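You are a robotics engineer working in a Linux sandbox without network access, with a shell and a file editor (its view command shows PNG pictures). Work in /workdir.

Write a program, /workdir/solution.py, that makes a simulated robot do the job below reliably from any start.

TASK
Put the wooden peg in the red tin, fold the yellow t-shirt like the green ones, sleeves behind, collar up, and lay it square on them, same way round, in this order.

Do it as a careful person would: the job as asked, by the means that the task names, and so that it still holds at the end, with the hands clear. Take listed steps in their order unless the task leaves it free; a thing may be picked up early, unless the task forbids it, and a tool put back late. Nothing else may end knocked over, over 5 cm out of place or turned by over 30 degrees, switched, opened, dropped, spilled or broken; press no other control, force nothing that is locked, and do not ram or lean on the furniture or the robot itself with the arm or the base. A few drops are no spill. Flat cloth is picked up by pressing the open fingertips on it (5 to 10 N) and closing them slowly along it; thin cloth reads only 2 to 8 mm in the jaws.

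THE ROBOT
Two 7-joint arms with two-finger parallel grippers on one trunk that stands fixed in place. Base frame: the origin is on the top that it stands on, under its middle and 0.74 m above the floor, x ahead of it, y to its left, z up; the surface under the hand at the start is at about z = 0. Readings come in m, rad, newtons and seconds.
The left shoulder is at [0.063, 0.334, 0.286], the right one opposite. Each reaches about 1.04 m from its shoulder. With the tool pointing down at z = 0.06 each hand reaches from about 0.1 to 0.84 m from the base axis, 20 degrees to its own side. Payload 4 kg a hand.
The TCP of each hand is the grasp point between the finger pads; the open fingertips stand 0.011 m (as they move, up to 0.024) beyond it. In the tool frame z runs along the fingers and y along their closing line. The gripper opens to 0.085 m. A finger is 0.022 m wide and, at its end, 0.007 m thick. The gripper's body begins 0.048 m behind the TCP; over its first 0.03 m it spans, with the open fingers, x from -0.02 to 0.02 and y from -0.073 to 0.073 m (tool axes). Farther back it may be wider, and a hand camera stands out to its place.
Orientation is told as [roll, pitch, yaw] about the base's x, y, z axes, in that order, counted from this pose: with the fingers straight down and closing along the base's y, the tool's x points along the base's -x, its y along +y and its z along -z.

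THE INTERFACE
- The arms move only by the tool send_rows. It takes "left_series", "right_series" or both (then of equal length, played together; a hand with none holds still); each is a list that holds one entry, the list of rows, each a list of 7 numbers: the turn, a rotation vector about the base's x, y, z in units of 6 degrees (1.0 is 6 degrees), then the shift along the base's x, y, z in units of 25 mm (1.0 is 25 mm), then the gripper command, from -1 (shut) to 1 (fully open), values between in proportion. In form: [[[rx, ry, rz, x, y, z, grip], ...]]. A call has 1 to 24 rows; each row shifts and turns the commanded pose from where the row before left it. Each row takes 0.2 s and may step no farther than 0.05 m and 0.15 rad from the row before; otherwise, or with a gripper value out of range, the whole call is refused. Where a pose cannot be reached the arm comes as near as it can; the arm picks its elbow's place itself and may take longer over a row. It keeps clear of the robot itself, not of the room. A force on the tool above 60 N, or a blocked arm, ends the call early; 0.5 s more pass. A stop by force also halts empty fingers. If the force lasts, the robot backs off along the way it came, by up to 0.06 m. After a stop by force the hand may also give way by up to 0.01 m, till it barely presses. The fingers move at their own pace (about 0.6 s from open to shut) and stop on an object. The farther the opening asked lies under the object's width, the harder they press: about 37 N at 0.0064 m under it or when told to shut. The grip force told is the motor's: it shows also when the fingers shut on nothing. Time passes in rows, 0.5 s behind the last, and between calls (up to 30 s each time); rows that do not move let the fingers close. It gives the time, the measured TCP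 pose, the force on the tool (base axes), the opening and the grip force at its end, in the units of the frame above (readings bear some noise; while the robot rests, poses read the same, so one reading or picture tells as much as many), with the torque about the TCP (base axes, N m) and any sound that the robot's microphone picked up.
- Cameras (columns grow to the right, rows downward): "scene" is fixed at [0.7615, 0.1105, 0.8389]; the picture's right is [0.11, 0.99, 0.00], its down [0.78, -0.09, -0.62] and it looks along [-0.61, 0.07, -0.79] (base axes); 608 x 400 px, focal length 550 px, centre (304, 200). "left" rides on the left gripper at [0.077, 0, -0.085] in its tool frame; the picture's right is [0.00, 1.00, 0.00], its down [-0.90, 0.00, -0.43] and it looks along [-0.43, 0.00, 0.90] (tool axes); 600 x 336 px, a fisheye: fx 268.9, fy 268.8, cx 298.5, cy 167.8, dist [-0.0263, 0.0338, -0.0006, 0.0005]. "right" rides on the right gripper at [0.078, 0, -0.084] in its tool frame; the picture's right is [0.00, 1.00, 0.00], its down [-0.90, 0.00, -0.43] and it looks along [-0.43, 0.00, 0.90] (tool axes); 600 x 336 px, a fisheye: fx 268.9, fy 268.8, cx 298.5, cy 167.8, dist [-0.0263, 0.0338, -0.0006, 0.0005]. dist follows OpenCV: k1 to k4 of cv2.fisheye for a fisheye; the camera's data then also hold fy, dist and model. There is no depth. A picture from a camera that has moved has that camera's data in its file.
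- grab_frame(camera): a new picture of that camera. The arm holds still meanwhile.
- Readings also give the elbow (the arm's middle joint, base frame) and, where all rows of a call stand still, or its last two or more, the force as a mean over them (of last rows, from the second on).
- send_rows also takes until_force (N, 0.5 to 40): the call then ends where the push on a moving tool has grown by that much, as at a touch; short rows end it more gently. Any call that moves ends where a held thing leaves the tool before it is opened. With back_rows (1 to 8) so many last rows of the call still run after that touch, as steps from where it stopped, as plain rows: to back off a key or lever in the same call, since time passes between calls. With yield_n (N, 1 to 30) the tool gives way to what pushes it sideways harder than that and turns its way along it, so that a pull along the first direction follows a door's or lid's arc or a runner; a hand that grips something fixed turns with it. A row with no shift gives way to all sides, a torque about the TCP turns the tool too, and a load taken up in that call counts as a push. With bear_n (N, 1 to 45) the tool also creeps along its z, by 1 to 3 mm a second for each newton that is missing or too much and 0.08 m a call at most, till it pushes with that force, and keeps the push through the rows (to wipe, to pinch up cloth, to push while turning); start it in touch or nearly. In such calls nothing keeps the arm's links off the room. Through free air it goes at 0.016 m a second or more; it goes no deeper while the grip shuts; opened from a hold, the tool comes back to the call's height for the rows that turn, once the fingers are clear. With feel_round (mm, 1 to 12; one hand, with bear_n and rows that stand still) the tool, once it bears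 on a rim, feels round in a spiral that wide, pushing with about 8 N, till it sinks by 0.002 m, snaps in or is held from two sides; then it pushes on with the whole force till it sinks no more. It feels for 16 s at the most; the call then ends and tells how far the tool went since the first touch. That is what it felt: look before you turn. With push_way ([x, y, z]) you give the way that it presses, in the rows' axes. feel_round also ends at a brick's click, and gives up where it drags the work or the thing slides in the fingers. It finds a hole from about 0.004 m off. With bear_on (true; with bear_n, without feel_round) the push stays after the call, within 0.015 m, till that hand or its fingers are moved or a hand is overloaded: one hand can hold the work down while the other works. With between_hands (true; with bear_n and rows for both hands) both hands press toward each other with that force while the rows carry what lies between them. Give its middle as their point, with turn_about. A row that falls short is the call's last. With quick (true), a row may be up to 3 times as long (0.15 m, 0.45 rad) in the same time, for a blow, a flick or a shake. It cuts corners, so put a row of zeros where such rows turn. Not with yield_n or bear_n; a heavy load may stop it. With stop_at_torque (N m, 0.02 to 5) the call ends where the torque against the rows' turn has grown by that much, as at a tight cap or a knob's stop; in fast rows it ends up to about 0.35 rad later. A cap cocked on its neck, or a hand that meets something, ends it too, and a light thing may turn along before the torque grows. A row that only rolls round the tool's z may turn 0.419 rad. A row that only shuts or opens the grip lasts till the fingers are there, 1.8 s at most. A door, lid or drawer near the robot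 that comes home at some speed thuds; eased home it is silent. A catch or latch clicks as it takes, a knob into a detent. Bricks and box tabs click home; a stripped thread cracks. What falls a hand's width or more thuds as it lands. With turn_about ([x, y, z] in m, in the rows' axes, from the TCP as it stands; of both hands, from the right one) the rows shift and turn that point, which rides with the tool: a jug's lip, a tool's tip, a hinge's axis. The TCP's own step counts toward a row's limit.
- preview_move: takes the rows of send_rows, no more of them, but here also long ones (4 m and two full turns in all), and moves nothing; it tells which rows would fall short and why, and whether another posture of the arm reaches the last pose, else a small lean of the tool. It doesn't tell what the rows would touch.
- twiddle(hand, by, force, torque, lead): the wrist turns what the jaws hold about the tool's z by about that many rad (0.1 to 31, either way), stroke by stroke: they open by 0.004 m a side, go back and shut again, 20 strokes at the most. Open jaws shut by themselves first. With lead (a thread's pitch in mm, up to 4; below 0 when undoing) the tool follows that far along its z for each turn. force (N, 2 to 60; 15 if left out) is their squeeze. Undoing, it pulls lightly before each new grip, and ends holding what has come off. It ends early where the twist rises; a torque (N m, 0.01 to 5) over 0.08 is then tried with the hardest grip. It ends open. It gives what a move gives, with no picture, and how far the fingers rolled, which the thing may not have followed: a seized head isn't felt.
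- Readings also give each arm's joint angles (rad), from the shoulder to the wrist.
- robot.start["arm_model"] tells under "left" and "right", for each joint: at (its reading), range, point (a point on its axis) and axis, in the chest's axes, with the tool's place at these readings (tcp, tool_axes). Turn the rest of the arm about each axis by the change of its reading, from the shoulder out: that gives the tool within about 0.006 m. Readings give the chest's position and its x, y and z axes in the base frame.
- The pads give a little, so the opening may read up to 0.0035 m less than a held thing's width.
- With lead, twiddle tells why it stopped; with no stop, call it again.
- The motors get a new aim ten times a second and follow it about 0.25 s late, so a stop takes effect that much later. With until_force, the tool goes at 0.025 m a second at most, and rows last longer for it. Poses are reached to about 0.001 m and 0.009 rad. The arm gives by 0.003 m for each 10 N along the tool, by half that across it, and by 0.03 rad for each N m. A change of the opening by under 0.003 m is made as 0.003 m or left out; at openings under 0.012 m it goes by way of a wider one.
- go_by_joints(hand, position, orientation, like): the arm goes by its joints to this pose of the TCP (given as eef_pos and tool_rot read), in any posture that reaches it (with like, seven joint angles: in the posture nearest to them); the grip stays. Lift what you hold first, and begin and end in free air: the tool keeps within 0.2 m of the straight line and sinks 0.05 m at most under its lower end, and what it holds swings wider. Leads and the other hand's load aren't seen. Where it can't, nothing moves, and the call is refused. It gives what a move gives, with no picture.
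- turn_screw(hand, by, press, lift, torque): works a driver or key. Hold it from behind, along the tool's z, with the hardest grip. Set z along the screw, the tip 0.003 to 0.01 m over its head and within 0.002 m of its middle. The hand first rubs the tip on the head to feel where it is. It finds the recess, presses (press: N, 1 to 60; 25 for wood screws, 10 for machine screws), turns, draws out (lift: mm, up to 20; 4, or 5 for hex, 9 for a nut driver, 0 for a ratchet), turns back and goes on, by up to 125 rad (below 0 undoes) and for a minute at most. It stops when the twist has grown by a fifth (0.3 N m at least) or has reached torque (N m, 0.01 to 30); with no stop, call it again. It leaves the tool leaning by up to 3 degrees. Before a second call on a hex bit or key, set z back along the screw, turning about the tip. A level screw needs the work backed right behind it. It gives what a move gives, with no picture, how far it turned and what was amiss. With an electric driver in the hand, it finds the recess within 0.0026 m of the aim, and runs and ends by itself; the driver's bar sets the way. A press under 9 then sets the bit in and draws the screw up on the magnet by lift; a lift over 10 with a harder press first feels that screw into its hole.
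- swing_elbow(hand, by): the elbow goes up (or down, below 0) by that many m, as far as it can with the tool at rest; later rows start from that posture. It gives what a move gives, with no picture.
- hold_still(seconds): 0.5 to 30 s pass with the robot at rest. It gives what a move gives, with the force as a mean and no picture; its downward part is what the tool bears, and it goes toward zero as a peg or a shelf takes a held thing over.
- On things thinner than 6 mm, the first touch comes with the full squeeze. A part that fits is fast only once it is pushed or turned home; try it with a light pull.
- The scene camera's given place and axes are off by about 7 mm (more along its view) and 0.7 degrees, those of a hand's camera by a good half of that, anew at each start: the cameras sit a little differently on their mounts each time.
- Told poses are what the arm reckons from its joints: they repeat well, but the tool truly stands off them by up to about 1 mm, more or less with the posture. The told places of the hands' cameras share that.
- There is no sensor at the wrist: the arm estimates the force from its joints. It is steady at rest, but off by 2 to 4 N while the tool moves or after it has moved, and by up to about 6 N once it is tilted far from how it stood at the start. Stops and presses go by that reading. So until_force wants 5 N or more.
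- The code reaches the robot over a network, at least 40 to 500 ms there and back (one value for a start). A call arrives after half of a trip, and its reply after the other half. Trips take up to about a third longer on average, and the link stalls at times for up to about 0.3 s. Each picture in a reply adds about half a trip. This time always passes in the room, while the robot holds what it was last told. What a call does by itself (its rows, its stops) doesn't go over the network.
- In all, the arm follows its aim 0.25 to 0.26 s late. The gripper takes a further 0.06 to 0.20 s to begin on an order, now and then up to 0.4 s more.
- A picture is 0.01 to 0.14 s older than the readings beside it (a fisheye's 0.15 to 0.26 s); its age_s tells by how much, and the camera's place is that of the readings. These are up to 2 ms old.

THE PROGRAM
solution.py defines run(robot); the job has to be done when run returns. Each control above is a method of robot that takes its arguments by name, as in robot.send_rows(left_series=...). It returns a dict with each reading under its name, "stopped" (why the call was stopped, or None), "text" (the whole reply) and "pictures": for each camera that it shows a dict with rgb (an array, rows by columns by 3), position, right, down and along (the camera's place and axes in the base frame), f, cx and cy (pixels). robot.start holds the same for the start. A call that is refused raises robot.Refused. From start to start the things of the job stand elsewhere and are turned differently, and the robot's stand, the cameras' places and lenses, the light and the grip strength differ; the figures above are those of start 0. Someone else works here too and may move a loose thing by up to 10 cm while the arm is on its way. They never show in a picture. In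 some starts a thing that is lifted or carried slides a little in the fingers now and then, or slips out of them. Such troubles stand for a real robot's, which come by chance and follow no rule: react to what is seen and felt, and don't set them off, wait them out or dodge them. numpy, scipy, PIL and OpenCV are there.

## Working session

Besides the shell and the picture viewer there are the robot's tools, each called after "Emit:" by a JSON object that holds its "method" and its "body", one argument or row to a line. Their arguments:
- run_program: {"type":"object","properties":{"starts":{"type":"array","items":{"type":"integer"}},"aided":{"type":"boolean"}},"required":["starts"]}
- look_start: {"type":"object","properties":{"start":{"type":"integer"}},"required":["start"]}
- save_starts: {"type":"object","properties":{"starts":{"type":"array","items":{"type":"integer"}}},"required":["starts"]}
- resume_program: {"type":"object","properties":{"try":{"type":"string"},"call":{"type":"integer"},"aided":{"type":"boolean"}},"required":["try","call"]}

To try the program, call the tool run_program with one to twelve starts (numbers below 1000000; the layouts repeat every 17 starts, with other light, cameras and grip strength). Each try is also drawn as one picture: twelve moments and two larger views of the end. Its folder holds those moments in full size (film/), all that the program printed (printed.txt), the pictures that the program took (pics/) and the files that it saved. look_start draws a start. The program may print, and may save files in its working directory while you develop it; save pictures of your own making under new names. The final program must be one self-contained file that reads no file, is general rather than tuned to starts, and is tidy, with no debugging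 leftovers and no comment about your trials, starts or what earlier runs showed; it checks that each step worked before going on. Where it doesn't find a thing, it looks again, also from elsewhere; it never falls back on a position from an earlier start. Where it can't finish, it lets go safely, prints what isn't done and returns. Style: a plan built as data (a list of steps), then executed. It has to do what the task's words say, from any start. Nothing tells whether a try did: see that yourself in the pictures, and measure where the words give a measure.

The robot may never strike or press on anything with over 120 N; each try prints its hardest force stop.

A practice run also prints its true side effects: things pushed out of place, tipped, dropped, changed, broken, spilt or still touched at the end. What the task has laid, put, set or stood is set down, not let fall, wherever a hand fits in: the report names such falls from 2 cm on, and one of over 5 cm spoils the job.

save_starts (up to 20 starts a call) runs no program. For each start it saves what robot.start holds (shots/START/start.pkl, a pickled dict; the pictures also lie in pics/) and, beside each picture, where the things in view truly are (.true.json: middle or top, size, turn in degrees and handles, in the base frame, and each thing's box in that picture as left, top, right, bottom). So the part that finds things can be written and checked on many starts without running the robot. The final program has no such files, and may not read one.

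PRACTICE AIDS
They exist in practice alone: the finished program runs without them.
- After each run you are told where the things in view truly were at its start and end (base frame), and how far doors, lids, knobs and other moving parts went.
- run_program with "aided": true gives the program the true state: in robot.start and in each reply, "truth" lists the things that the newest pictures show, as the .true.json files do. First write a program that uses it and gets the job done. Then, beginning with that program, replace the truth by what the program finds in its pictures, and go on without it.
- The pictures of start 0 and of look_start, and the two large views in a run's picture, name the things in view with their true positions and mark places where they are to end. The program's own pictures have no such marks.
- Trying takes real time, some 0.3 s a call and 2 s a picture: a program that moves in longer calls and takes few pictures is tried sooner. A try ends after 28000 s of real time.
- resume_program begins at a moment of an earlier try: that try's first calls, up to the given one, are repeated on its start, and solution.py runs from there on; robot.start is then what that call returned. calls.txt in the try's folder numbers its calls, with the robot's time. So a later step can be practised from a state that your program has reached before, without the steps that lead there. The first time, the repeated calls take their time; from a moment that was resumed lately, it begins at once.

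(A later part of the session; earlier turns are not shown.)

View /workdir/view/a.png

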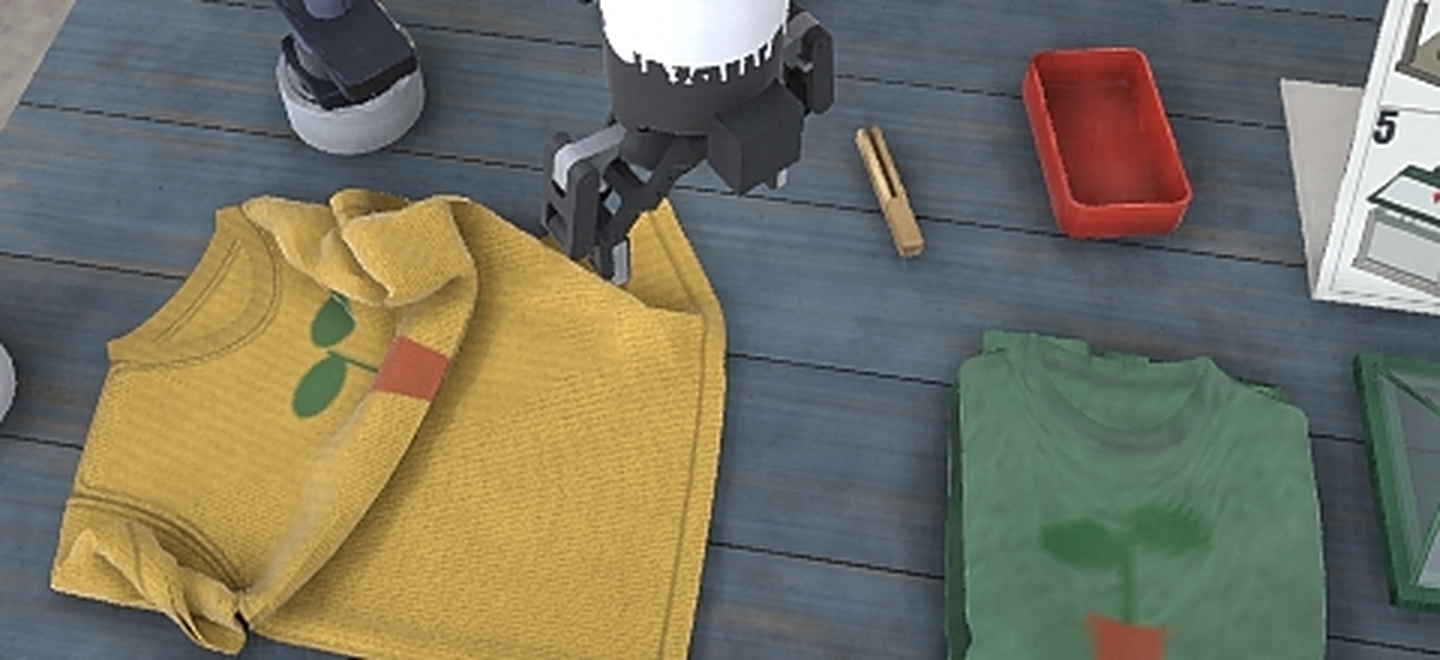

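View /workdir/view/b.png

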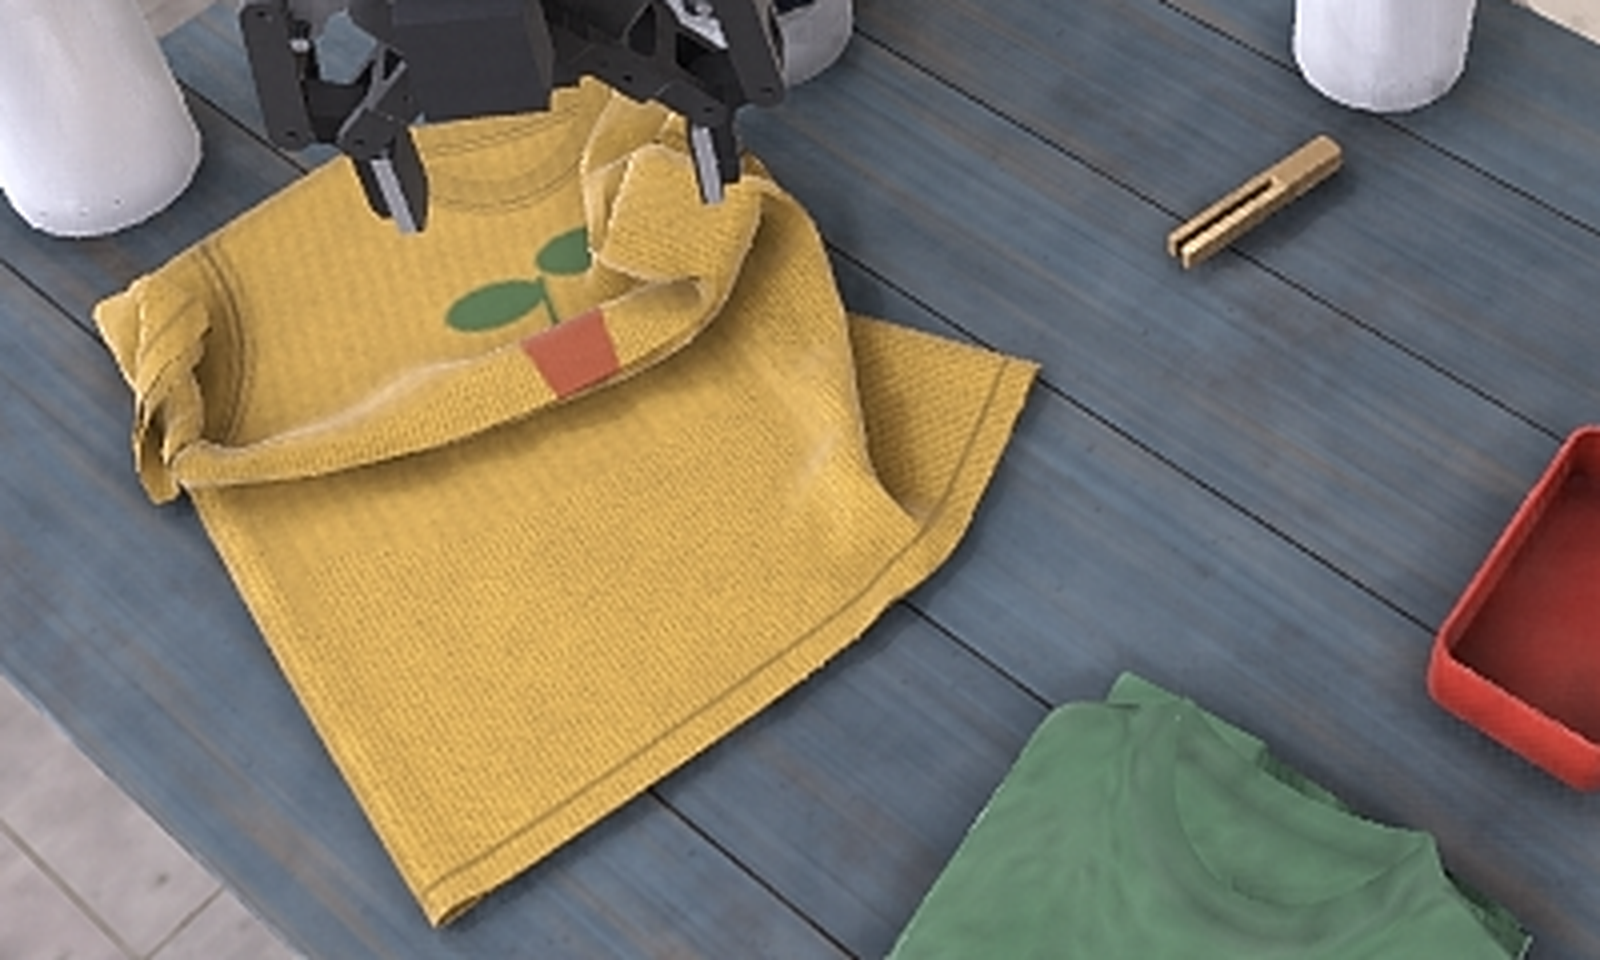

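View /workdir/view/c.png

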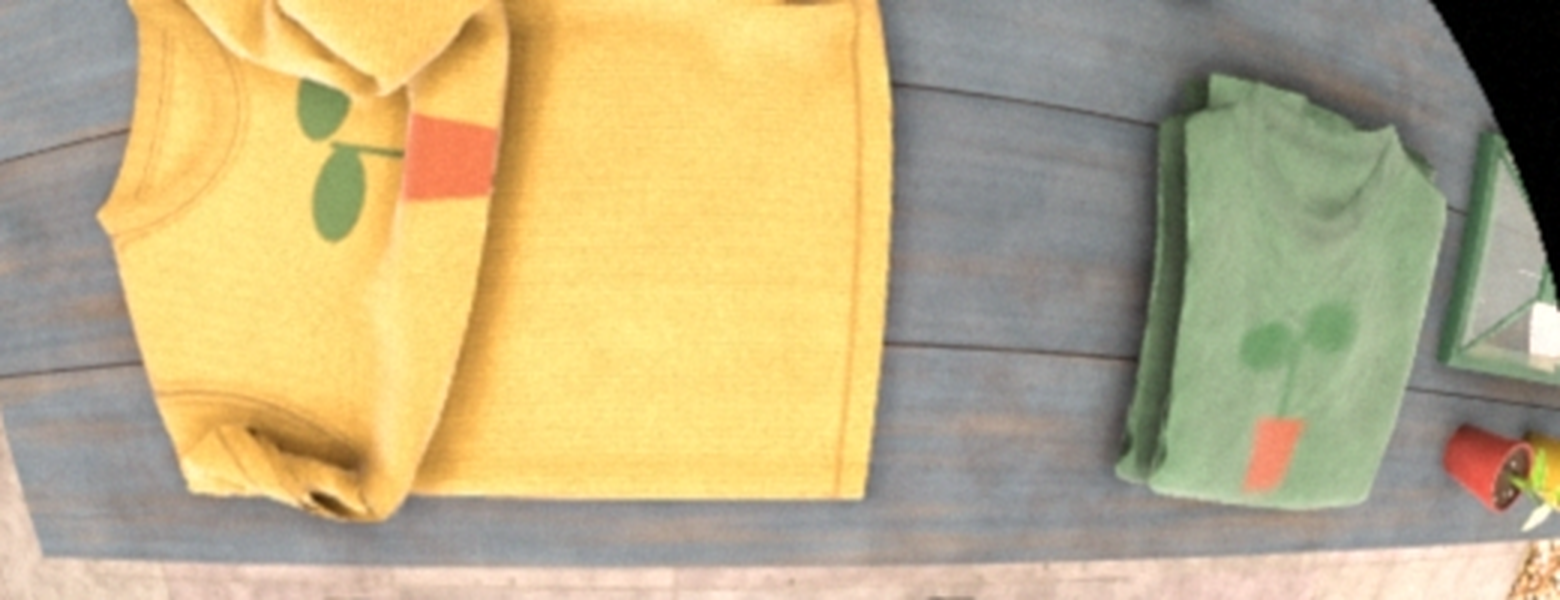

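```bash
cd /workdir; which gcc g++ cc clang rustc; python3 -V; pip list 2>/dev/null; cat runs/002_start6/pics/000_scene.json; ls -R runs | head -30
```

```text
Python 3.13.15
{"position": [0.8344, -0.0042, 0.7115], "right": [0.2467, 0.9691, 0.0], "down": [0.6062, -0.1543, -0.7802], "along": [-0.7561, 0.1924, -0.6256], "f": 526.8, "cx": 304.0, "cy": 200.0, "age_s": 0.02}runs:
002_start6

runs/002_start6:
pics

runs/002_start6/pics:
000_left.json
000_left.png
000_right.json
000_right.png
000_scene.json
000_scene.pngwhich: no gcc in (/usr/local/sbin:/usr/local/bin:/usr/sbin:/usr/bin:/sbin:/bin)
which: no g++ in (/usr/local/sbin:/usr/local/bin:/usr/sbin:/usr/bin:/sbin:/bin)
which: no cc in (/usr/local/sbin:/usr/local/bin:/usr/sbin:/usr/bin:/sbin:/bin)
which: no clang in (/usr/local/sbin:/usr/local/bin:/usr/sbin:/usr/bin:/sbin:/bin)
which: no rustc in (/usr/local/sbin:/usr/local/bin:/usr/sbin:/usr/bin:/sbin:/bin)
```

```bash
mkdir -p /workdir/dev; cd /workdir; cat > dev/geo.py <<'EOF'
import numpy as np, cv2
def project(pic, P):
    d=np.asarray(P,float)-np.asarray(pic['position'],float)
    x=d@np.asarray(pic['right'],float); y=d@np.asarray(pic['down'],float); z=d@np.asarray(pic['along'],float)
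    if pic.get('model')=='fisheye':
        r=np.hypot(x,y)+1e-12; th=np.arctan2(r,z); k=pic['dist']; t2=th*th
        s=th*(1+t2*(k[0]+t2*(k[1]+t2*(k[2]+t2*k[3]))))/r
        u=pic['cx']+pic['f']*x*s; v=pic['cy']+pic['fy']*y*s
        ok=th<1.15
    else:
        zz=np.maximum(z,1e-6); u=pic['cx']+pic['f']*x/zz; v=pic['cy']+pic.get('fy',pic['f'])*y/zz; ok=z>0
    return np.where(ok,u,-100),np.where(ok,v,-100)
def ortho(pic,x0=-0.3,x1=0.9,y0=-0.6,y1=0.8,res=0.002,z=0.0):
    xs=np.arange(x0,x1,res); ys=np.arange(y0,y1,res)
    X,Y=np.meshgrid(xs,ys,indexing='ij')
    u,v=project(pic,np.stack([X,Y,np.full_like(X,z)],-1))
    return cv2.remap(pic['rgb'],u.astype('f4'),v.astype('f4'),cv2.INTER_CUBIC)
def grid(im,x0,y0,res,step=0.1):
    im=im.copy(); h,w=im.shape[:2]
    for x in np.arange(np.ceil(x0/step)*step,x0+h*res,step):
        r=int(round((x-x0)/res)); im[r:r+1,::4]=255; cv2.putText(im,f'{x:.1f}',(2,r-2),0,0.4,(255,255,255))
    for y in np.arange(np.ceil(y0/step)*step,y0+w*res,step):
        c=int(round((y-y0)/res)); im[::4,c:c+1]=255; cv2.putText(im,f'{y:.1f}',(c+2,10),0,0.4,(255,255,255))
    return im
EOF
python3 -c "
import sys; sys.path.insert(0,'dev')
from geo import *
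import pickle
from PIL import Image
ims=[]
for i in (12,6):
    s=pickle.load(open(f'shots/{i}/start.pkl','rb'))
    a=ortho(s['pictures']['scene'],-0.45,0.9,-0.65,0.9)
    for c in ('right','left'):
        b=ortho(s['pictures'][c],-0.45,0.9,-0.65,0.9); m=a.sum(-1)==0; a[m]=b[m]
    ims.append(grid(a,-0.45,-0.65,0.002))
Image.fromarray(np.hstack(ims)).save('view/a.png')
"
```

```text
(no output)
```

View /workdir/view/a.png

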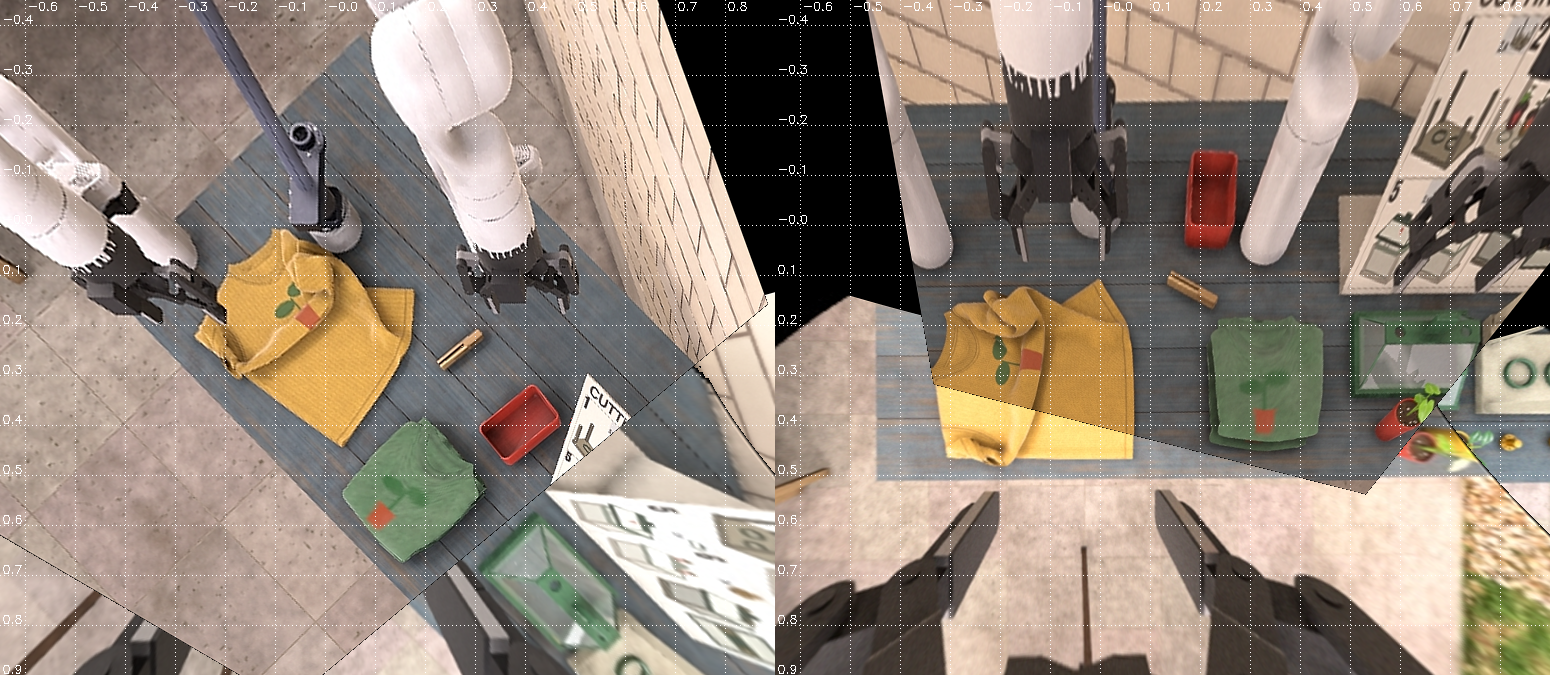

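```bash
cd /workdir; cat > dev/lib0.py <<'EOF'
import time, pickle
import numpy as np, cv2
from scipy.spatial.transform import Rotation as Rot, Slerp
R0=np.diag([-1.,1.,-1.])
HANDS=('left','right')
def rpy(r): return Rot.from_euler('xyz',r).as_matrix()@R0
def down(yaw,lean=0.0,side=0.0):
    return Rot.from_euler('xyz',[side,lean,yaw]).as_matrix()@R0
def gcmd(w): return float(np.clip(2*w/0.085-1,-1,1))
class Bot:
    def __init__(s,robot):
        s.r=robot; s.last=robot.start; s.n=0; s.t0=time.time()
        s.grip={h:(1.0 if robot.start[h+'_width']>0.08 else -1.0 if robot.start[h+'_width']<0.012 else gcmd(robot.start[h+'_width'])) for h in HANDS}
    def pos(s,h): return np.array(s.last[h+'_eef_pos'])
    def rot(s,h): return rpy(s.last[h+'_tool_rot'])
    def log(s,tag):
        L=s.last
        print(f"[{tag}] t={L['t']} real={time.time()-s.t0:.0f} stop={L['stopped']}", *[f"\n    {h[0]}: {L[h+'_eef_pos']} {L[h+'_tool_rot']} w={L[h+'_width']} g={L[h+'_grasp_force']} F={L[h+'_ft_force']} q={L[h+'_joint angles']}" for h in HANDS],flush=True)
    def rows(s,goals,speed=0.2,turn=0.13,n=None):
        # goals: hand -> list of (pos,R,grip); all lists equally long
        out={h:[] for h in goals}; cur={h:(s.pos(h),s.rot(h),s.grip[h]) for h in goals}
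        for k in range(len(next(iter(goals.values())))):
            m=1; seg={}
            for h in goals:
                p,R,g=goals[h][k]; p0,Ra,g0=cur[h]
                p=p0 if p is None else np.array(p,float); R=Ra if R is None else R; g=g0 if g is None else g
                rv=Rot.from_matrix(R@Ra.T).as_rotvec()
                m=max(m,np.linalg.norm(p-p0)/(speed*0.2),np.linalg.norm(rv)/turn); seg[h]=(rv,p-p0,g0,g); cur[h]=(p,R,g)
            m=n or int(np.ceil(m-1e-6))
            for h,(rv,d,g0,g) in seg.items():
                for i in range(m): out[h].append([*(rv/m/np.radians(6)),*(d/m/0.025),g0+(g-g0)*(i+1)/m])
        return {h:np.array(v).tolist() for h,v in out.items()}
    def send(s,rows,tag='',**kw):
        N=len(next(iter(rows.values())))
        for i in range(0,N,24):
            s.last=s.r.send_rows(**{h+'_series':[v[i:i+24]] for h,v in rows.items()},**kw)
            for h,v in rows.items(): s.grip[h]=float(np.clip(v[i:i+24][-1][6],-1,1))
            s.log(tag)
            if s.last['stopped']: print(s.last['text'][:600]); break
        return s.last
    def move(s,tag='',speed=0.2,n=None,kw={},**goals):
        goals={h:(g if isinstance(g,list) else [g]) for h,g in goals.items()}
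        return s.send(s.rows(goals,speed,n=n),tag,**kw)
    def preview(s,**goals):
        goals={h:(g if isinstance(g,list) else [g]) for h,g in goals.items()}
        rows=s.rows(goals,n=1)
        r=s.r.preview_move(**{h+'_series':[v] for h,v in rows.items()}); return r
    def snap(s,cam,tag=''):
        r=s.r.grab_frame(camera=cam); p=r['pictures'][cam]; s.n+=1
        pickle.dump(p,open(f'p{s.n:02d}_{cam}_{tag}.pkl','wb'))
        for t in r.get('truth',[]) or []:
            if isinstance(t,dict) and 'yellow' in t['name']: print('   truth',{k:v for k,v in t.items() if k not in('name','box')})
        return p
EOF
cat > dev/e1.py <<'EOF'
def run(robot):
    b=Bot(robot); print(robot.start.keys()); print(robot.start.get('truth'))
    b.move('up',left=([0.36,0.36,0.36],down(0),None),right=([0.36,-0.1,0.40],down(0,0.45),None))
    print(b.last.keys(), list(b.last['pictures'])); print(b.last['text'])
    b.snap('right','survey')
    print(b.preview(right=([0.1,-0.17,0.03],down(0),None)))
    A=np.array([0.492,-0.066,0]); B=np.array([0.204,0.131,0]); e=(B-A)/np.linalg.norm(B-A); u=np.array([e[1],-e[0],0])
    pr=A+0.03*e-0.02*u; pl=B-0.04*e-0.02*u
    Z=np.array([0,0,1.]); yaw=np.arctan2(u[1],u[0])-np.pi/2
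    g=gcmd(0.04)
    b.move('over',left=(pl+0.15*Z,down(yaw),g),right=(pr+0.15*Z,down(yaw),g))
    b.snap('right','over');b.snap('left','over')
    b.move('down',left=(pl+0.035*Z,None,g),right=(pr+0.035*Z,None,g))
    b.move('press',left=(None,None,g),right=(None,None,g),n=6,kw=dict(bear_n=7))
    print(b.last['text'])
    b.move('close',left=(None,None,-1),right=(None,None,-1),n=10,kw=dict(bear_n=7))
    print(b.last['text'])
    b.snap('right','pinch');b.snap('left','pinch')
    b.move('lift',left=(pl+0.15*Z,None,-1),right=(pr+0.15*Z,None,-1))
    b.snap('scene','lift');b.snap('right','lift')
    b.move('lift',left=(pl+0.52*Z-0.08*u,None,-1),right=(pr+0.52*Z-0.08*u,None,-1))
    b.snap('scene','lift');b.snap('right','lift')
EOF
cat dev/lib0.py dev/e1.py > solution.py
```

```text
(no output)
```

Emit:
{"method": "run_program", "body": {
  "starts": [0],
  "aided": true
}}

```text
start 0: the program ran to its end; ended at 27 s after 17 calls; force stops 0; side effects: gt tee is still touched; picture: runs/003_start0/film.png
truly, at the start (base frame, m): wooden peg middle [0.297, 0.252, 0.008], turned -31.0 degrees; tin top [0.368, 0.364, 0.004], turned 47.0 degrees; yellow gardening t-shirt middle [0.229, -0.096, 0.011], its own corners (two of the hem, then the upper outer ends) [[0.492, -0.066, 0.004], [0.204, 0.131, 0.002], [0.158, 0.005, 0.001], [0.221, -0.265, 0.019]], the middle of its top edge [0.075, -0.173, 0.002], 62% lying open; red tin middle [0.368, 0.364, 0.02], turned 47.0 degrees; leaflet middle [0.609, 0.65, 0.133], turned 45.0 degrees; case roof middle [0.707, 0.439, 0.045], turned 45.0 degrees; folded green t-shirt middle [0.517, 0.162, 0.031], turned 48.0 degrees; folded green t-shirt middle [0.515, 0.157, 0.01], turned 45.0 degrees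; pothos cutting middle [0.781, 0.308, 0.052], turned 45.0 degrees
truly, at the end (base frame, m): wooden peg middle [0.297, 0.252, 0.008], turned -31.0 degrees; tin top [0.368, 0.364, 0.004], turned 47.0 degrees; yellow gardening t-shirt middle [0.301, -0.054, 0.26], its own corners (two of the hem, then the upper outer ends) [[0.436, -0.146, 0.494], [0.174, 0.055, 0.475], [0.146, 0.008, 0.099], [0.382, -0.137, 0.128]], the middle of its top edge [0.329, -0.047, 0.038], 13% lying open
0.034, -0.13, 0.005], [0.224, -0.319, 0.005]], 'top_z': 0.057, 'own_corners': [[0.484, -0.078, 0.001], [0.209, 0.115, 0.012], [0.158, 0.005, 0.001], [0.222, -0.265, 0.019]], 'lies_open': 0.6, 'neck': [0.075, -0.173, 0.002]}
   truth {'centre': [0.231, -0.094, 0.011], 'corners': [[0.484, -0.078, 0.001], [0.209, 0.115, 0.012], [0.034, -0.13, 0.005], [0.224, -0.319, 0.005]], 'top_z': 0.057, 'own_corners': [[0.484, -0.078, 0.001], [0.209, 0.115, 0.012], [0.158, 0.005, 0.001], [0.222, -0.265, 0.019]], 'lies_open': 0.6, 'neck': [0.075, -0.173, 0.002]}
[lift] t=22.0 real=200 stop=None 
    l: [0.2248, 0.0926, 0.1479] [-0.001, 0.005, -0.598] w=0.004 g=28.6 F=[-0.2, -0.8, 0.0] q=[2.032, 0.682, 1.627, 2.262, -0.791, 1.089, -2.491] 
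    r: [0.4535, -0.0669, 0.1453] [0.0, 0.005, -0.598] w=0.004 g=22.9 F=[0.7, 0.4, -0.4] q=[0.714, 0.559, 0.197, 1.662, -0.136, 0.939, 2.079]
   truth {'centre': [0.24, -0.087, 0.03], 'corners': [[0.479, -0.08, 0.119], [0.212, 0.118, 0.132], [0.034, -0.129, 0.005], [0.227, -0.319, 0.007]], 'top_z': 0.136, 'own_corners': [[0.479, -0.08, 0.119], [0.212, 0.118, 0.132], [0.158, 0.006, 0.001], [0.228, -0.262, 0.02]], 'lies_open': 0.59, 'neck': [0.075, -0.173, 0.002]}
   truth {'centre': [0.24, -0.087, 0.03], 'corners': [[0.479, -0.08, 0.119], [0.212, 0.118, 0.131], [0.034, -0.129, 0.005], [0.227, -0.319, 0.007]], 'top_z': 0.136, 'own_corners': [[0.479, -0.08, 0.119], [0.212, 0.118, 0.131], [0.158, 0.006, 0.001], [0.228, -0.262, 0.02]], 'lies_open': 0.59, 'neck': [0.075, -0.173, 0.002]}
[lift] t=25.7 real=291 stop=None 
    l: [0.1841, 0.0307, 0.4925] [-0.001, 0.005, -0.598] w=0.0036 g=28.6 F=[-0.9, 0.0, 0.7] q=[2.281, 0.463, 1.958, 1.227, -0.485, 2.054, -3.063] 
    r: [0.4103, -0.1319, 0.5205] [-0.002, 0.007, -0.599] w=0.004 g=23.7 F=[-0.9, 0.6, 0.8] q=[0.653, 0.295, 0.258, 0.813, -0.089, 2.046, 2.096]
   truth {'centre': [0.296, -0.062, 0.26], 'corners': [[0.436, -0.146, 0.494], [0.174, 0.055, 0.475], [0.126, -0.012, 0.114], [0.415, -0.197, 0.131]], 'top_z': 0.508, 'own_corners': [[0.436, -0.146, 0.494], [0.174, 0.055, 0.475], [0.131, -0.003, 0.101], [0.368, -0.151, 0.131]], 'lies_open': 0.14, 'neck': [0.317, -0.064, 0.037]}
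   truth {'centre': [0.3, -0.056, 0.26], 'corners': [[0.44, -0.151, 0.105], [0.148, 0.069, 0.101], [0.13, 0.012, 0.11], [0.424, -0.187, 0.129]], 'top_z': 0.508, 'own_corners': [[0.436, -0.146, 0.494], [0.174, 0.055, 0.475], [0.137, 0.021, 0.099], [0.378, -0.141, 0.129]], 'lies_open': 0.13, 'neck': [0.325, -0.054, 0.038]}
```

```bash
cd /workdir; ls runs/003_start0 runs/003_start0/pics runs/003_start0/film; cat runs/003_start0/calls.txt; cut -c1-420 runs/003_start0/printed.txt | head -120
```

```text
runs/003_start0:
calls.txt
film
film.png
p01_right_survey.pkl
p02_right_over.pkl
p03_left_over.pkl
p04_right_pinch.pkl
p05_left_pinch.pkl
p06_scene_lift.pkl
p07_right_lift.pkl
p08_scene_lift.pkl
p09_right_lift.pkl
pics
printed.txt
solution.py

runs/003_start0/film:
00_0s.png
01_0s.png
02_6s.png
03_6s.png
04_19s.png
05_19s.png
06_22s.png
07_22s.png
08_26s.png
09_26s.png
10_27s.png
11_27s.png

runs/003_start0/pics:
000_left.json
000_left.png
000_right.json
000_right.png
000_scene.json
000_scene.png
002_right.json
002_right.png
006_right.json
006_right.png
007_left.json
007_left.png
012_right.json
012_right.png
013_left.json
013_left.png
015_scene.json
015_scene.png
016_right.json
016_right.png
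018_scene.json
018_scene.png
019_right.json
019_right.png
1 1.8 s send_rows
2 2.0 s grab_frame
3 2.5 s preview_move
4 6.0 s send_rows
5 6.3 s grab_frame
6 6.7 s grab_frame
7 9.0 s send_rows
8 11.0 s send_rows
9 18.8 s send_rows
10 19.1 s grab_frame
11 19.5 s grab_frame
12 22.0 s send_rows
13 22.3 s grab_frame
14 22.7 s grab_frame
15 25.7 s send_rows
16 25.9 s grab_frame
17 26.4 s grab_frame
dict_keys(['stopped', 'text', 't', 'left_eef_pos', 'left_tool_rot', 'left_ft_force', 'left_moment', 'left_width', 'left_grasp_force', 'left_joint angles', 'left_elbow', 'right_eef_pos', 'right_tool_rot', 'right_ft_force', 'right_moment', 'right_width', 'right_grasp_force', 'right_joint angles', 'right_elbow', 'chest position', 'chest axes', 'truth', 'pictures', 'arm_model'])
[{'name': 'wooden peg', 'centre': [0.297, 0.252, 0.008], 'size': [0.105, 0.016, 0.016], 'yaw': -31.0, 'tilt': 1, 'foot_top_z': [-0.001, 0.017]}, {'name': 'tin', 'top': [0.368, 0.364, 0.004], 'size': [0.079, 0.134], 'yaw': 47.0}, {'name': 'yellow gardening t-shirt', 'centre': [0.229, -0.096, 0.011], 'corners': [[0.492, -0.066, 0.004], [0.204, 0.131, 0.002], [0.034, -0.13, 0.005], [0.224, -0.319, 0.005]], 'top_z': 0.05
[up] t=1.8 real=3 stop=None 
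    l: [0.3605, 0.3593, 0.3601] [0.0, -0.005, 0.0] w=0.0852 g=0.1 F=[0.8, 0.6, 0.4] q=[1.471, 0.302, 1.988, 1.744, -0.278, 1.52, -2.595] 
    r: [0.3605, -0.1005, 0.4001] [0.004, 0.447, 0.002] w=0.0852 g=0.0 F=[1.3, 1.0, -0.9] q=[0.496, 0.433, 0.023, 1.101, -0.23, 2.0, 2.616]
dict_keys(['stopped', 'text', 't', 'left_eef_pos', 'left_tool_rot', 'left_ft_force', 'left_moment', 'left_width', 'left_grasp_force', 'left_joint angles', 'left_elbow', 'right_eef_pos', 'right_tool_rot', 'right_ft_force', 'right_moment', 'right_width', 'right_grasp_force', 'right_joint angles', 'right_elbow', "left joints allow a turn about the tool's z of", "right joints allow a turn about the tool's z of", 'chest p
t: 1.8
left_eef_pos: [0.3605, 0.3593, 0.3601]
left_tool_rot: [0.0, -0.005, 0.0]
left_ft_force: [0.8, 0.6, 0.4]
left_moment: [0.05, 0.12, -0.02]
left_width: 0.0852
left_grasp_force: 0.1
left_joint angles: [1.471, 0.302, 1.988, 1.744, -0.278, 1.52, -2.595]
left_elbow: [0.0871, 0.2007, 0.6861]
right_eef_pos: [0.3605, -0.1005, 0.4001]
right_tool_rot: [0.004, 0.447, 0.002]
right_ft_force: [1.3, 1.0, -0.9]
right_moment: [-0.14, 0.55, -0.02]
right_width: 0.0852
right_grasp_force: 0.0
right_joint angles: [0.496, 0.433, 0.023, 1.101, -0.23, 2.0, 2.616]
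right_elbow: [0.2181, -0.251, 0.668]
left joints allow a turn about the tool's z of: [5.934, -1.222]
right joints allow a turn about the tool's z of: [5.76, -0.524]
chest position: [-0.0003, 0.0001, 0.2858]
chest axes: [[1.0, 0.0, 0.0], [0.0, 1.0, 0.0], [0.0, 0.0, 1.0]]
   truth {'centre': [0.229, -0.096, 0.011], 'corners': [[0.492, -0.066, 0.004], [0.204, 0.131, 0.002], [0.034, -0.13, 0.005], [0.224, -0.319, 0.005]], 'top_z': 0.058, 'own_corners': [[0.492, -0.066, 0.004], [0.204, 0.131, 0.002], [0.158, 0.005, 0.001], [0.221, -0.265, 0.019]], 'lies_open': 0.62, 'neck': [0.075, -0.173, 0.002]}
{'stopped': None, 'text': 'right hand would fall short: row 1 (row 1: joint 4 at its end (1 is at the shoulder); short by 0.085 m and 0.087 rad; no clear posture reaches the last pose from here; it does with the tool turned by [-0.262, 0.0, 0.0] rad about the base axes)', 'right hand would fall short': 'row 1 (row 1: joint 4 at its end (1 is at the shoulder); short by 0.085 m and 0.087 rad; no clear posture reaches t
[over] t=6.0 real=14 stop=None 
    l: [0.2258, 0.0927, 0.1507] [-0.004, 0.007, -0.598] w=0.04 g=0.0 F=[0.0, 0.5, 0.8] q=[2.026, 0.754, 1.696, 2.253, -0.829, 1.175, -2.421] 
    r: [0.455, -0.0654, 0.1498] [-0.002, 0.005, -0.599] w=0.04 g=0.1 F=[0.6, 1.8, 0.4] q=[0.716, 0.557, 0.197, 1.646, -0.131, 0.956, 2.072]
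   truth {'centre': [0.229, -0.096, 0.011], 'corners': [[0.492, -0.066, 0.004], [0.204, 0.131, 0.002], [0.034, -0.13, 0.005], [0.224, -0.319, 0.005]], 'top_z': 0.058, 'own_corners': [[0.492, -0.066, 0.004], [0.204, 0.131, 0.002], [0.158, 0.005, 0.001], [0.221, -0.265, 0.019]], 'lies_open': 0.62, 'neck': [0.075, -0.173, 0.002]}
   truth {'centre': [0.229, -0.096, 0.011], 'corners': [[0.492, -0.066, 0.004], [0.204, 0.131, 0.002], [0.034, -0.13, 0.005], [0.224, -0.319, 0.005]], 'top_z': 0.058, 'own_corners': [[0.492, -0.066, 0.004], [0.204, 0.131, 0.002], [0.158, 0.005, 0.001], [0.221, -0.265, 0.019]], 'lies_open': 0.62, 'neck': [0.075, -0.173, 0.002]}
[down] t=9.0 real=31 stop=None 
    l: [0.2249, 0.0914, 0.0348] [-0.004, 0.007, -0.597] w=0.04 g=0.1 F=[0.7, 0.2, 1.4] q=[1.778, 0.894, 1.255, 2.386, -1.237, 0.906, -2.168] 
    r: [0.4573, -0.0656, 0.0349] [-0.002, 0.005, -0.599] w=0.04 g=0.0 F=[0.0, 2.2, 0.0] q=[0.689, 0.752, 0.166, 1.74, -0.188, 0.67, 2.124]
[press] t=11.0 real=53 stop=None 
    l: [0.2247, 0.0921, 0.0265] [-0.004, 0.007, -0.597] w=0.04 g=0.1 F=[0.0, 1.9, 1.8] q=[1.761, 0.913, 1.229, 2.393, -1.276, 0.899, -2.138] 
    r: [0.4574, -0.0653, 0.025] [0.0, 0.005, -0.6] w=0.04 g=0.7 F=[-1.0, 2.2, 6.3] q=[0.684, 0.77, 0.157, 1.745, -0.19, 0.642, 2.124]
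t: 11.0
left_eef_pos: [0.2247, 0.0921, 0.0265]
left_tool_rot: [-0.004, 0.007, -0.597]
left_ft_force: [0.0, 1.9, 1.8]
left_mean force: [0.07, 0.81, 1.0]
left_moment: [-0.06, -0.05, 0.11]
left_width: 0.04
left_grasp_force: 0.1
left_joint angles: [1.761, 0.913, 1.229, 2.393, -1.276, 0.899, -2.138]
left_elbow: [0.0062, -0.002, 0.5378]
right_eef_pos: [0.4574, -0.0653, 0.025]
right_tool_rot: [0.0, 0.005, -0.6]
right_ft_force: [-1.0, 2.2, 6.3]
right_mean force: [-0.31, 2.36, 2.75]
right_moment: [-0.34, 0.13, 0.06]
right_width: 0.04
right_grasp_force: 0.7
right_joint angles: [0.684, 0.77, 0.157, 1.745, -0.19, 0.642, 2.124]
right_elbow: [0.2912, -0.148, 0.5872]
left joints allow a turn about the tool's z of: [6.283, -0.873]
right joints allow a turn about the tool's z of: [3.84, -2.094]
chest position: [-0.0003, 0.0001, 0.2858]
chest axes: [[1.0, 0.0, 0.0001], [0.0, 1.0, 0.0], [-0.0001, 0.0, 1.0]]
[close] t=18.8 real=147 stop=None 
    l: [0.2256, 0.0911, 0.0266] [0.0, -0.002, -0.6] w=0.004 g=28.5 F=[0.7, 1.1, 7.1] q=[1.768, 0.911, 1.227, 2.396, -1.285, 0.888, -2.133] 
    r: [0.4584, -0.0643, 0.0265] [0.005, 0.003, -0.599] w=0.004 g=23.5 F=[-0.3, 2.3, 8.0] q=[0.679, 0.766, 0.152, 1.745, -0.185, 0.642, 2.121]
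t: 18.8
left_eef_pos: [0.2256, 0.0911, 0.0266]
left_tool_rot: [0.0, -0.002, -0.6]
left_ft_force: [0.7, 1.1, 7.1]
left_mean force: [0.09, 1.26, 7.4]
left_moment: [0.0, -0.06, -0.06]
left_width: 0.004
left_grasp_force: 28.5
left_joint angles: [1.768, 0.911, 1.227, 2.396, -1.285, 0.888, -2.133]
left_elbow: [0.0039, -0.0021, 0.5388]
right_eef_pos: [0.4584, -0.0643, 0.0265]
right_tool_rot: [0.005, 0.003, -0.599]
right_ft_force: [-0.3, 2.3, 8.0]
right_mean force: [0.75, 2.19, 7.31]
right_moment: [-0.3, 0.06, -0.01]
right_width: 0.004
right_grasp_force: 23.5
right_joint angles: [0.679, 0.766, 0.152, 1.745, -0.185, 0.642, 2.121]
right_elbow: [0.2911, -0.1498, 0.588]
left joints allow a turn about the tool's z of: [6.283, -0.873]
right joints allow a turn about the tool's z of: [3.84, -2.094]
chest position: [-0.0003, 0.0001, 0.2858]
chest axes: [[1.0, 0.0, 0.0002], [0.0, 1.0, 0.0], [-0.0002, 0.0, 1.0]]
   truth {'centre': [0.231, -0.094, 0.011], 'corners': [[0.484, -0.078, 0.001], [0.209, 0.115, 0.012], [0.034, -0.13, 0.005], [0.224, -0.319, 0.005]], 'top_z': 0.057, 'own_corners': [[0.484, -0.078, 0.001], [0.209, 0.115, 0.012], [0.158, 0.005, 0.001], [0.222, -0.265, 0.019]], 'lies_open': 0.6, 'neck': [0.075, -0.173, 0.002]}
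   truth {'centre': [0.231, -0.094, 0.011], 'corners': [[0.484, -0.078, 0.001], [0.209, 0.115, 0.012], [0.034, -0.13, 0.005], [0.224, -0.319, 0.005]], 'top_z': 0.057, 'own_corners': [[0.484, -0.078, 0.001], [0.209, 0.115, 0.012], [0.158, 0.005, 0.001], [0.222, -0.265, 0.019]], 'lies_open': 0.6, 'neck': [0.075, -0.173, 0.002]}
[lift] t=22.0 real=200 stop=None 
    l: [0.2248, 0.0926, 0.1479] [-0.001, 0.005, -0.598] w=0.004 g=28.6 F=[-0.2, -0.8, 0.0] q=[2.032, 0.682, 1.627, 2.262, -0.791, 1.089, -2.491] 
    r: [0.4535, -0.0669, 0.1453] [0.0, 0.005, -0.598] w=0.004 g=22.9 F=[0.7, 0.4, -0.4] q=[0.714, 0.559, 0.197, 1.662, -0.136, 0.939, 2.079]
   truth {'centre': [0.24, -0.087, 0.03], 'corners': [[0.479, -0.08, 0.119], [0.212, 0.118, 0.132], [0.034, -0.129, 0.005], [0.227, -0.319, 0.007]], 'top_z': 0.136, 'own_corners': [[0.479, -0.08, 0.119], [0.212, 0.118, 0.132], [0.158, 0.006, 0.001], [0.228, -0.262, 0.02]], 'lies_open': 0.59, 'neck': [0.075, -0.173, 0.002]}
   truth {'centre': [0.24, -0.087, 0.03], 'corners': [[0.479, -0.08, 0.119], [0.212, 0.118, 0.131], [0.034, -0.129, 0.005], [0.227, -0.319, 0.007]], 'top_z': 0.136, 'own_corners': [[0.479, -0.08, 0.119], [0.212, 0.118, 0.131], [0.158, 0.006, 0.001], [0.228, -0.262, 0.02]], 'lies_open': 0.59, 'neck': [0.075, -0.173, 0.002]}
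[lift] t=25.7 real=291 stop=None 
    l: [0.1841, 0.0307, 0.4925] [-0.001, 0.005, -0.598] w=0.0036 g=28.6 F=[-0.9, 0.0, 0.7] q=[2.281, 0.463, 1.958, 1.227, -0.485, 2.054, -3.063] 
    r: [0.4103, -0.1319, 0.5205] [-0.002, 0.007, -0.599] w=0.004 g=23.7 F=[-0.9, 0.6, 0.8] q=[0.653, 0.295, 0.258, 0.813, -0.089, 2.046, 2.096]
   truth {'centre': [0.296, -0.062, 0.26], 'corners': [[0.436, -0.146, 0.494], [0.174, 0.055, 0.475], [0.126, -0.012, 0.114], [0.415, -0.197, 0.131]], 'top_z': 0.508, 'own_corners': [[0.436, -0.146, 0.494], [0.174, 0.055, 0.475], [0.131, -0.003, 0.101], [0.368, -0.151, 0.131]], 'lies_open': 0.14, 'neck': [0.317, -0.064, 0.037]}
   truth {'centre': [0.3, -0.056, 0.26], 'corners': [[0.44, -0.151, 0.105], [0.148, 0.069, 0.101], [0.13, 0.012, 0.11], [0.424, -0.187, 0.129]], 'top_z': 0.508, 'own_corners': [[0.436, -0.146, 0.494], [0.174, 0.055, 0.475], [0.137, 0.021, 0.099], [0.378, -0.141, 0.129]], 'lies_open': 0.13, 'neck': [0.325, -0.054, 0.038]}
```

View /workdir/runs/003_start0/film.png

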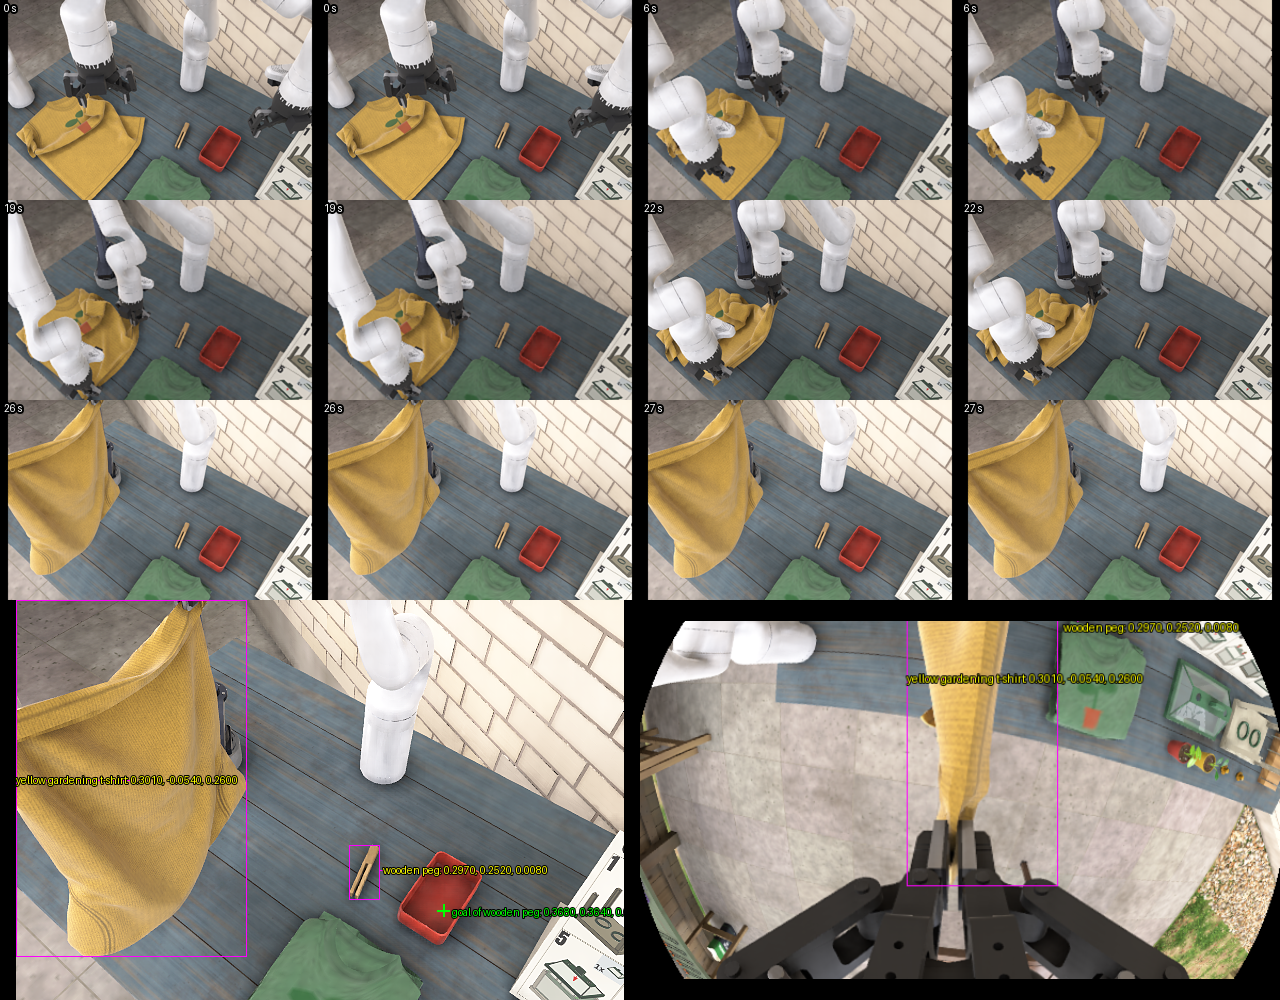

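```bash
cd /workdir; cat > dev/sheet.py <<'EOF'
import sys,glob,pickle,os,numpy as np,cv2
from PIL import Image
def sheet(files,out,cols=3,scale=1.0):
    ims=[]
    for f in files:
        im=pickle.load(open(f,'rb'))['rgb'] if f.endswith('pkl') else np.array(Image.open(f).convert('RGB'))
        im=np.pad(im,((0,max(0,400-im.shape[0])),(0,max(0,608-im.shape[1])),(0,0)))[:400,:608]
        im=cv2.resize(im,None,fx=scale,fy=scale,interpolation=cv2.INTER_AREA)
        cv2.putText(im,f.split('/')[1][:14]+' '+os.path.basename(f)[:-4],(3,im.shape[0]-6),0,0.45,(255,255,255),1); ims.append(im)
    while len(ims)%cols: ims.append(ims[0]*0)
    Image.fromarray(np.vstack([np.hstack(ims[i:i+cols]) for i in range(0,len(ims),cols)])).save(out)
if __name__=='__main__':
    sheet(sys.argv[3:],'view/s.png',int(sys.argv[1]),float(sys.argv[2]))
EOF
python3 dev/sheet.py 3 1 runs/003_start0/p0[1-5]*.pkl runs/003_start0/p07*.pkl
```

```text
(no output)
```

View /workdir/view/s.png

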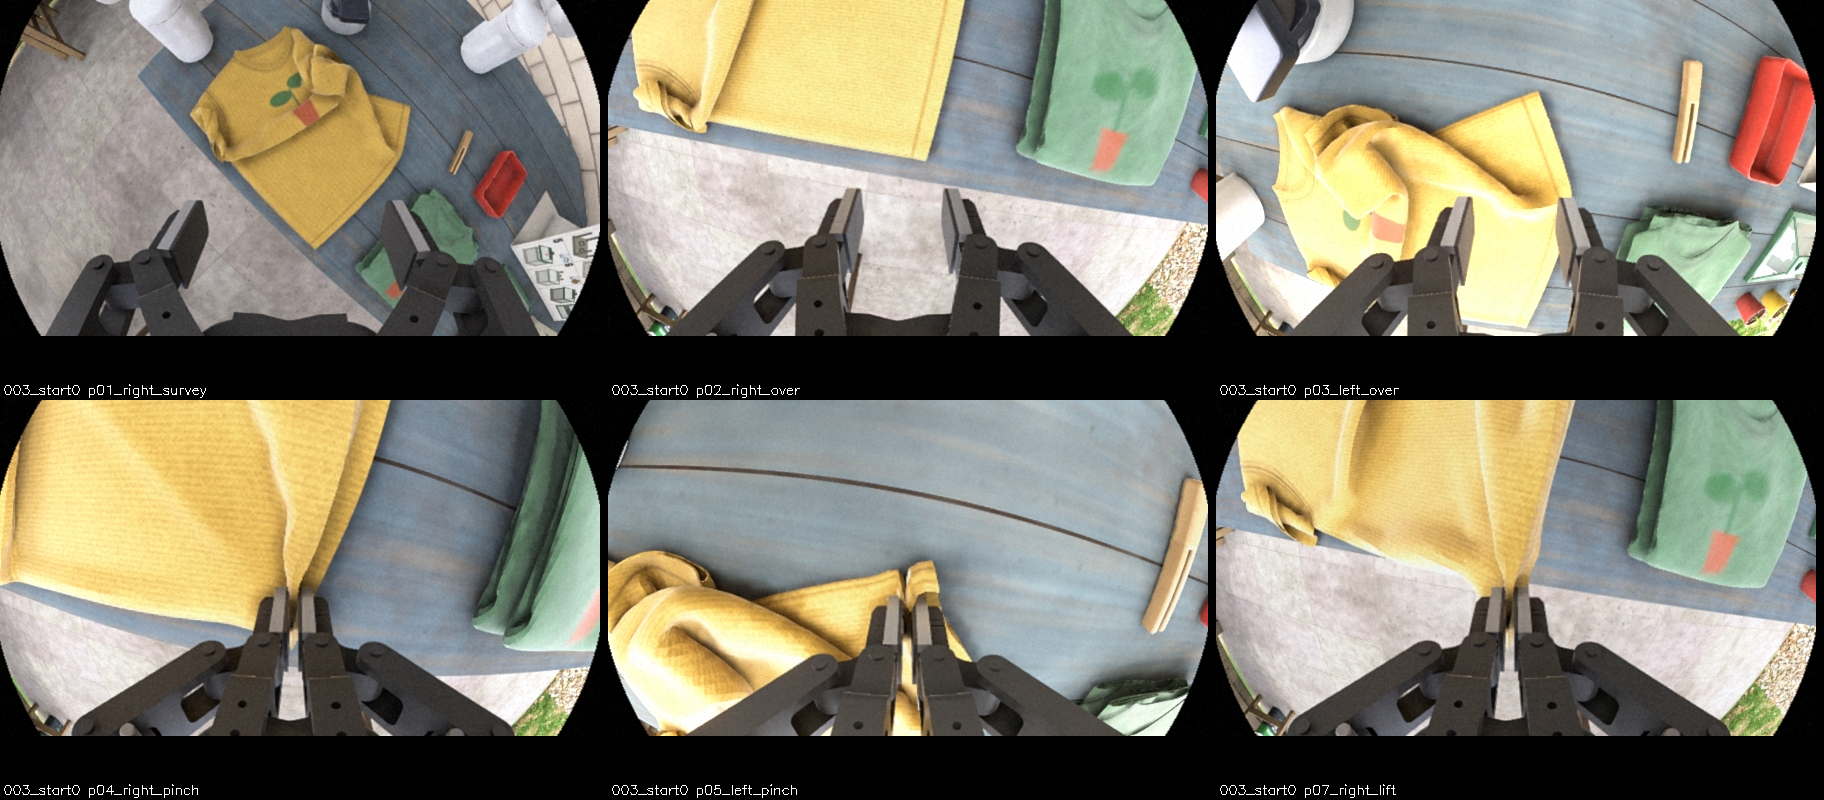

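```bash
cd /workdir; python3 -c "
import sys; sys.path.insert(0,'dev')
from geo import *
import pickle
from PIL import Image
p=pickle.load(open('runs/003_start0/p01_right_survey.pkl','rb'))
a=grid(ortho(p,-0.15,0.7,-0.45,0.45,0.001),-0.15,-0.45,0.001)
for x,y in [[0.492, -0.066], [0.204, 0.131], [0.158, 0.005], [0.221, -0.265],[0.075,-0.173]]:
    cv2.circle(a,(int((y+.45)/.001),int((x+.15)/.001)),4,(255,0,255),1)
b=np.array(Image.open('runs/003_start0/film/10_27s.png').convert('RGB')); print(b.shape)
b=cv2.resize(b,None,fx=1.3,fy=1.3); b=np.pad(b,((0,a.shape[0]-b.shape[0]),(0,0),(0,0)))
Image.fromarray(np.hstack([a,b])).save('view/a.png')
"; grep -o "'right hand would fall short'.*" runs/003_start0/printed.txt | cut -c1-900
```

```text
(400, 640, 3)
'right hand would fall short': 'row 1 (row 1: joint 4 at its end (1 is at the shoulder); short by 0.085 m and 0.087 rad; no clear posture reaches the last pose from here; it does with the tool turned by [-0.262, 0.0, 0.0] rad about the base axes)', 'truth': [{'name': 'wooden peg', 'centre': [0.297, 0.252, 0.008], 'size': [0.105, 0.016, 0.016], 'yaw': -31.0, 'tilt': 1, 'foot_top_z': [-0.001, 0.017]}, {'name': 'tin', 'top': [0.368, 0.364, 0.004], 'size': [0.079, 0.134], 'yaw': 47.0}, {'name': 'yellow gardening t-shirt', 'centre': [0.229, -0.096, 0.011], 'corners': [[0.492, -0.066, 0.004], [0.204, 0.131, 0.002], [0.034, -0.13, 0.005], [0.224, -0.319, 0.005]], 'top_z': 0.058, 'own_corners': [[0.492, -0.066, 0.004], [0.204, 0.131, 0.002], [0.158, 0.005, 0.001], [0.221, -0.265, 0.019]], 'lies_open': 0.62, 'neck': [0.075, -0.173, 0.002]}, {'name': 'red tin', 'centre': [0.368, 0.364, 0.02], 'siz
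```

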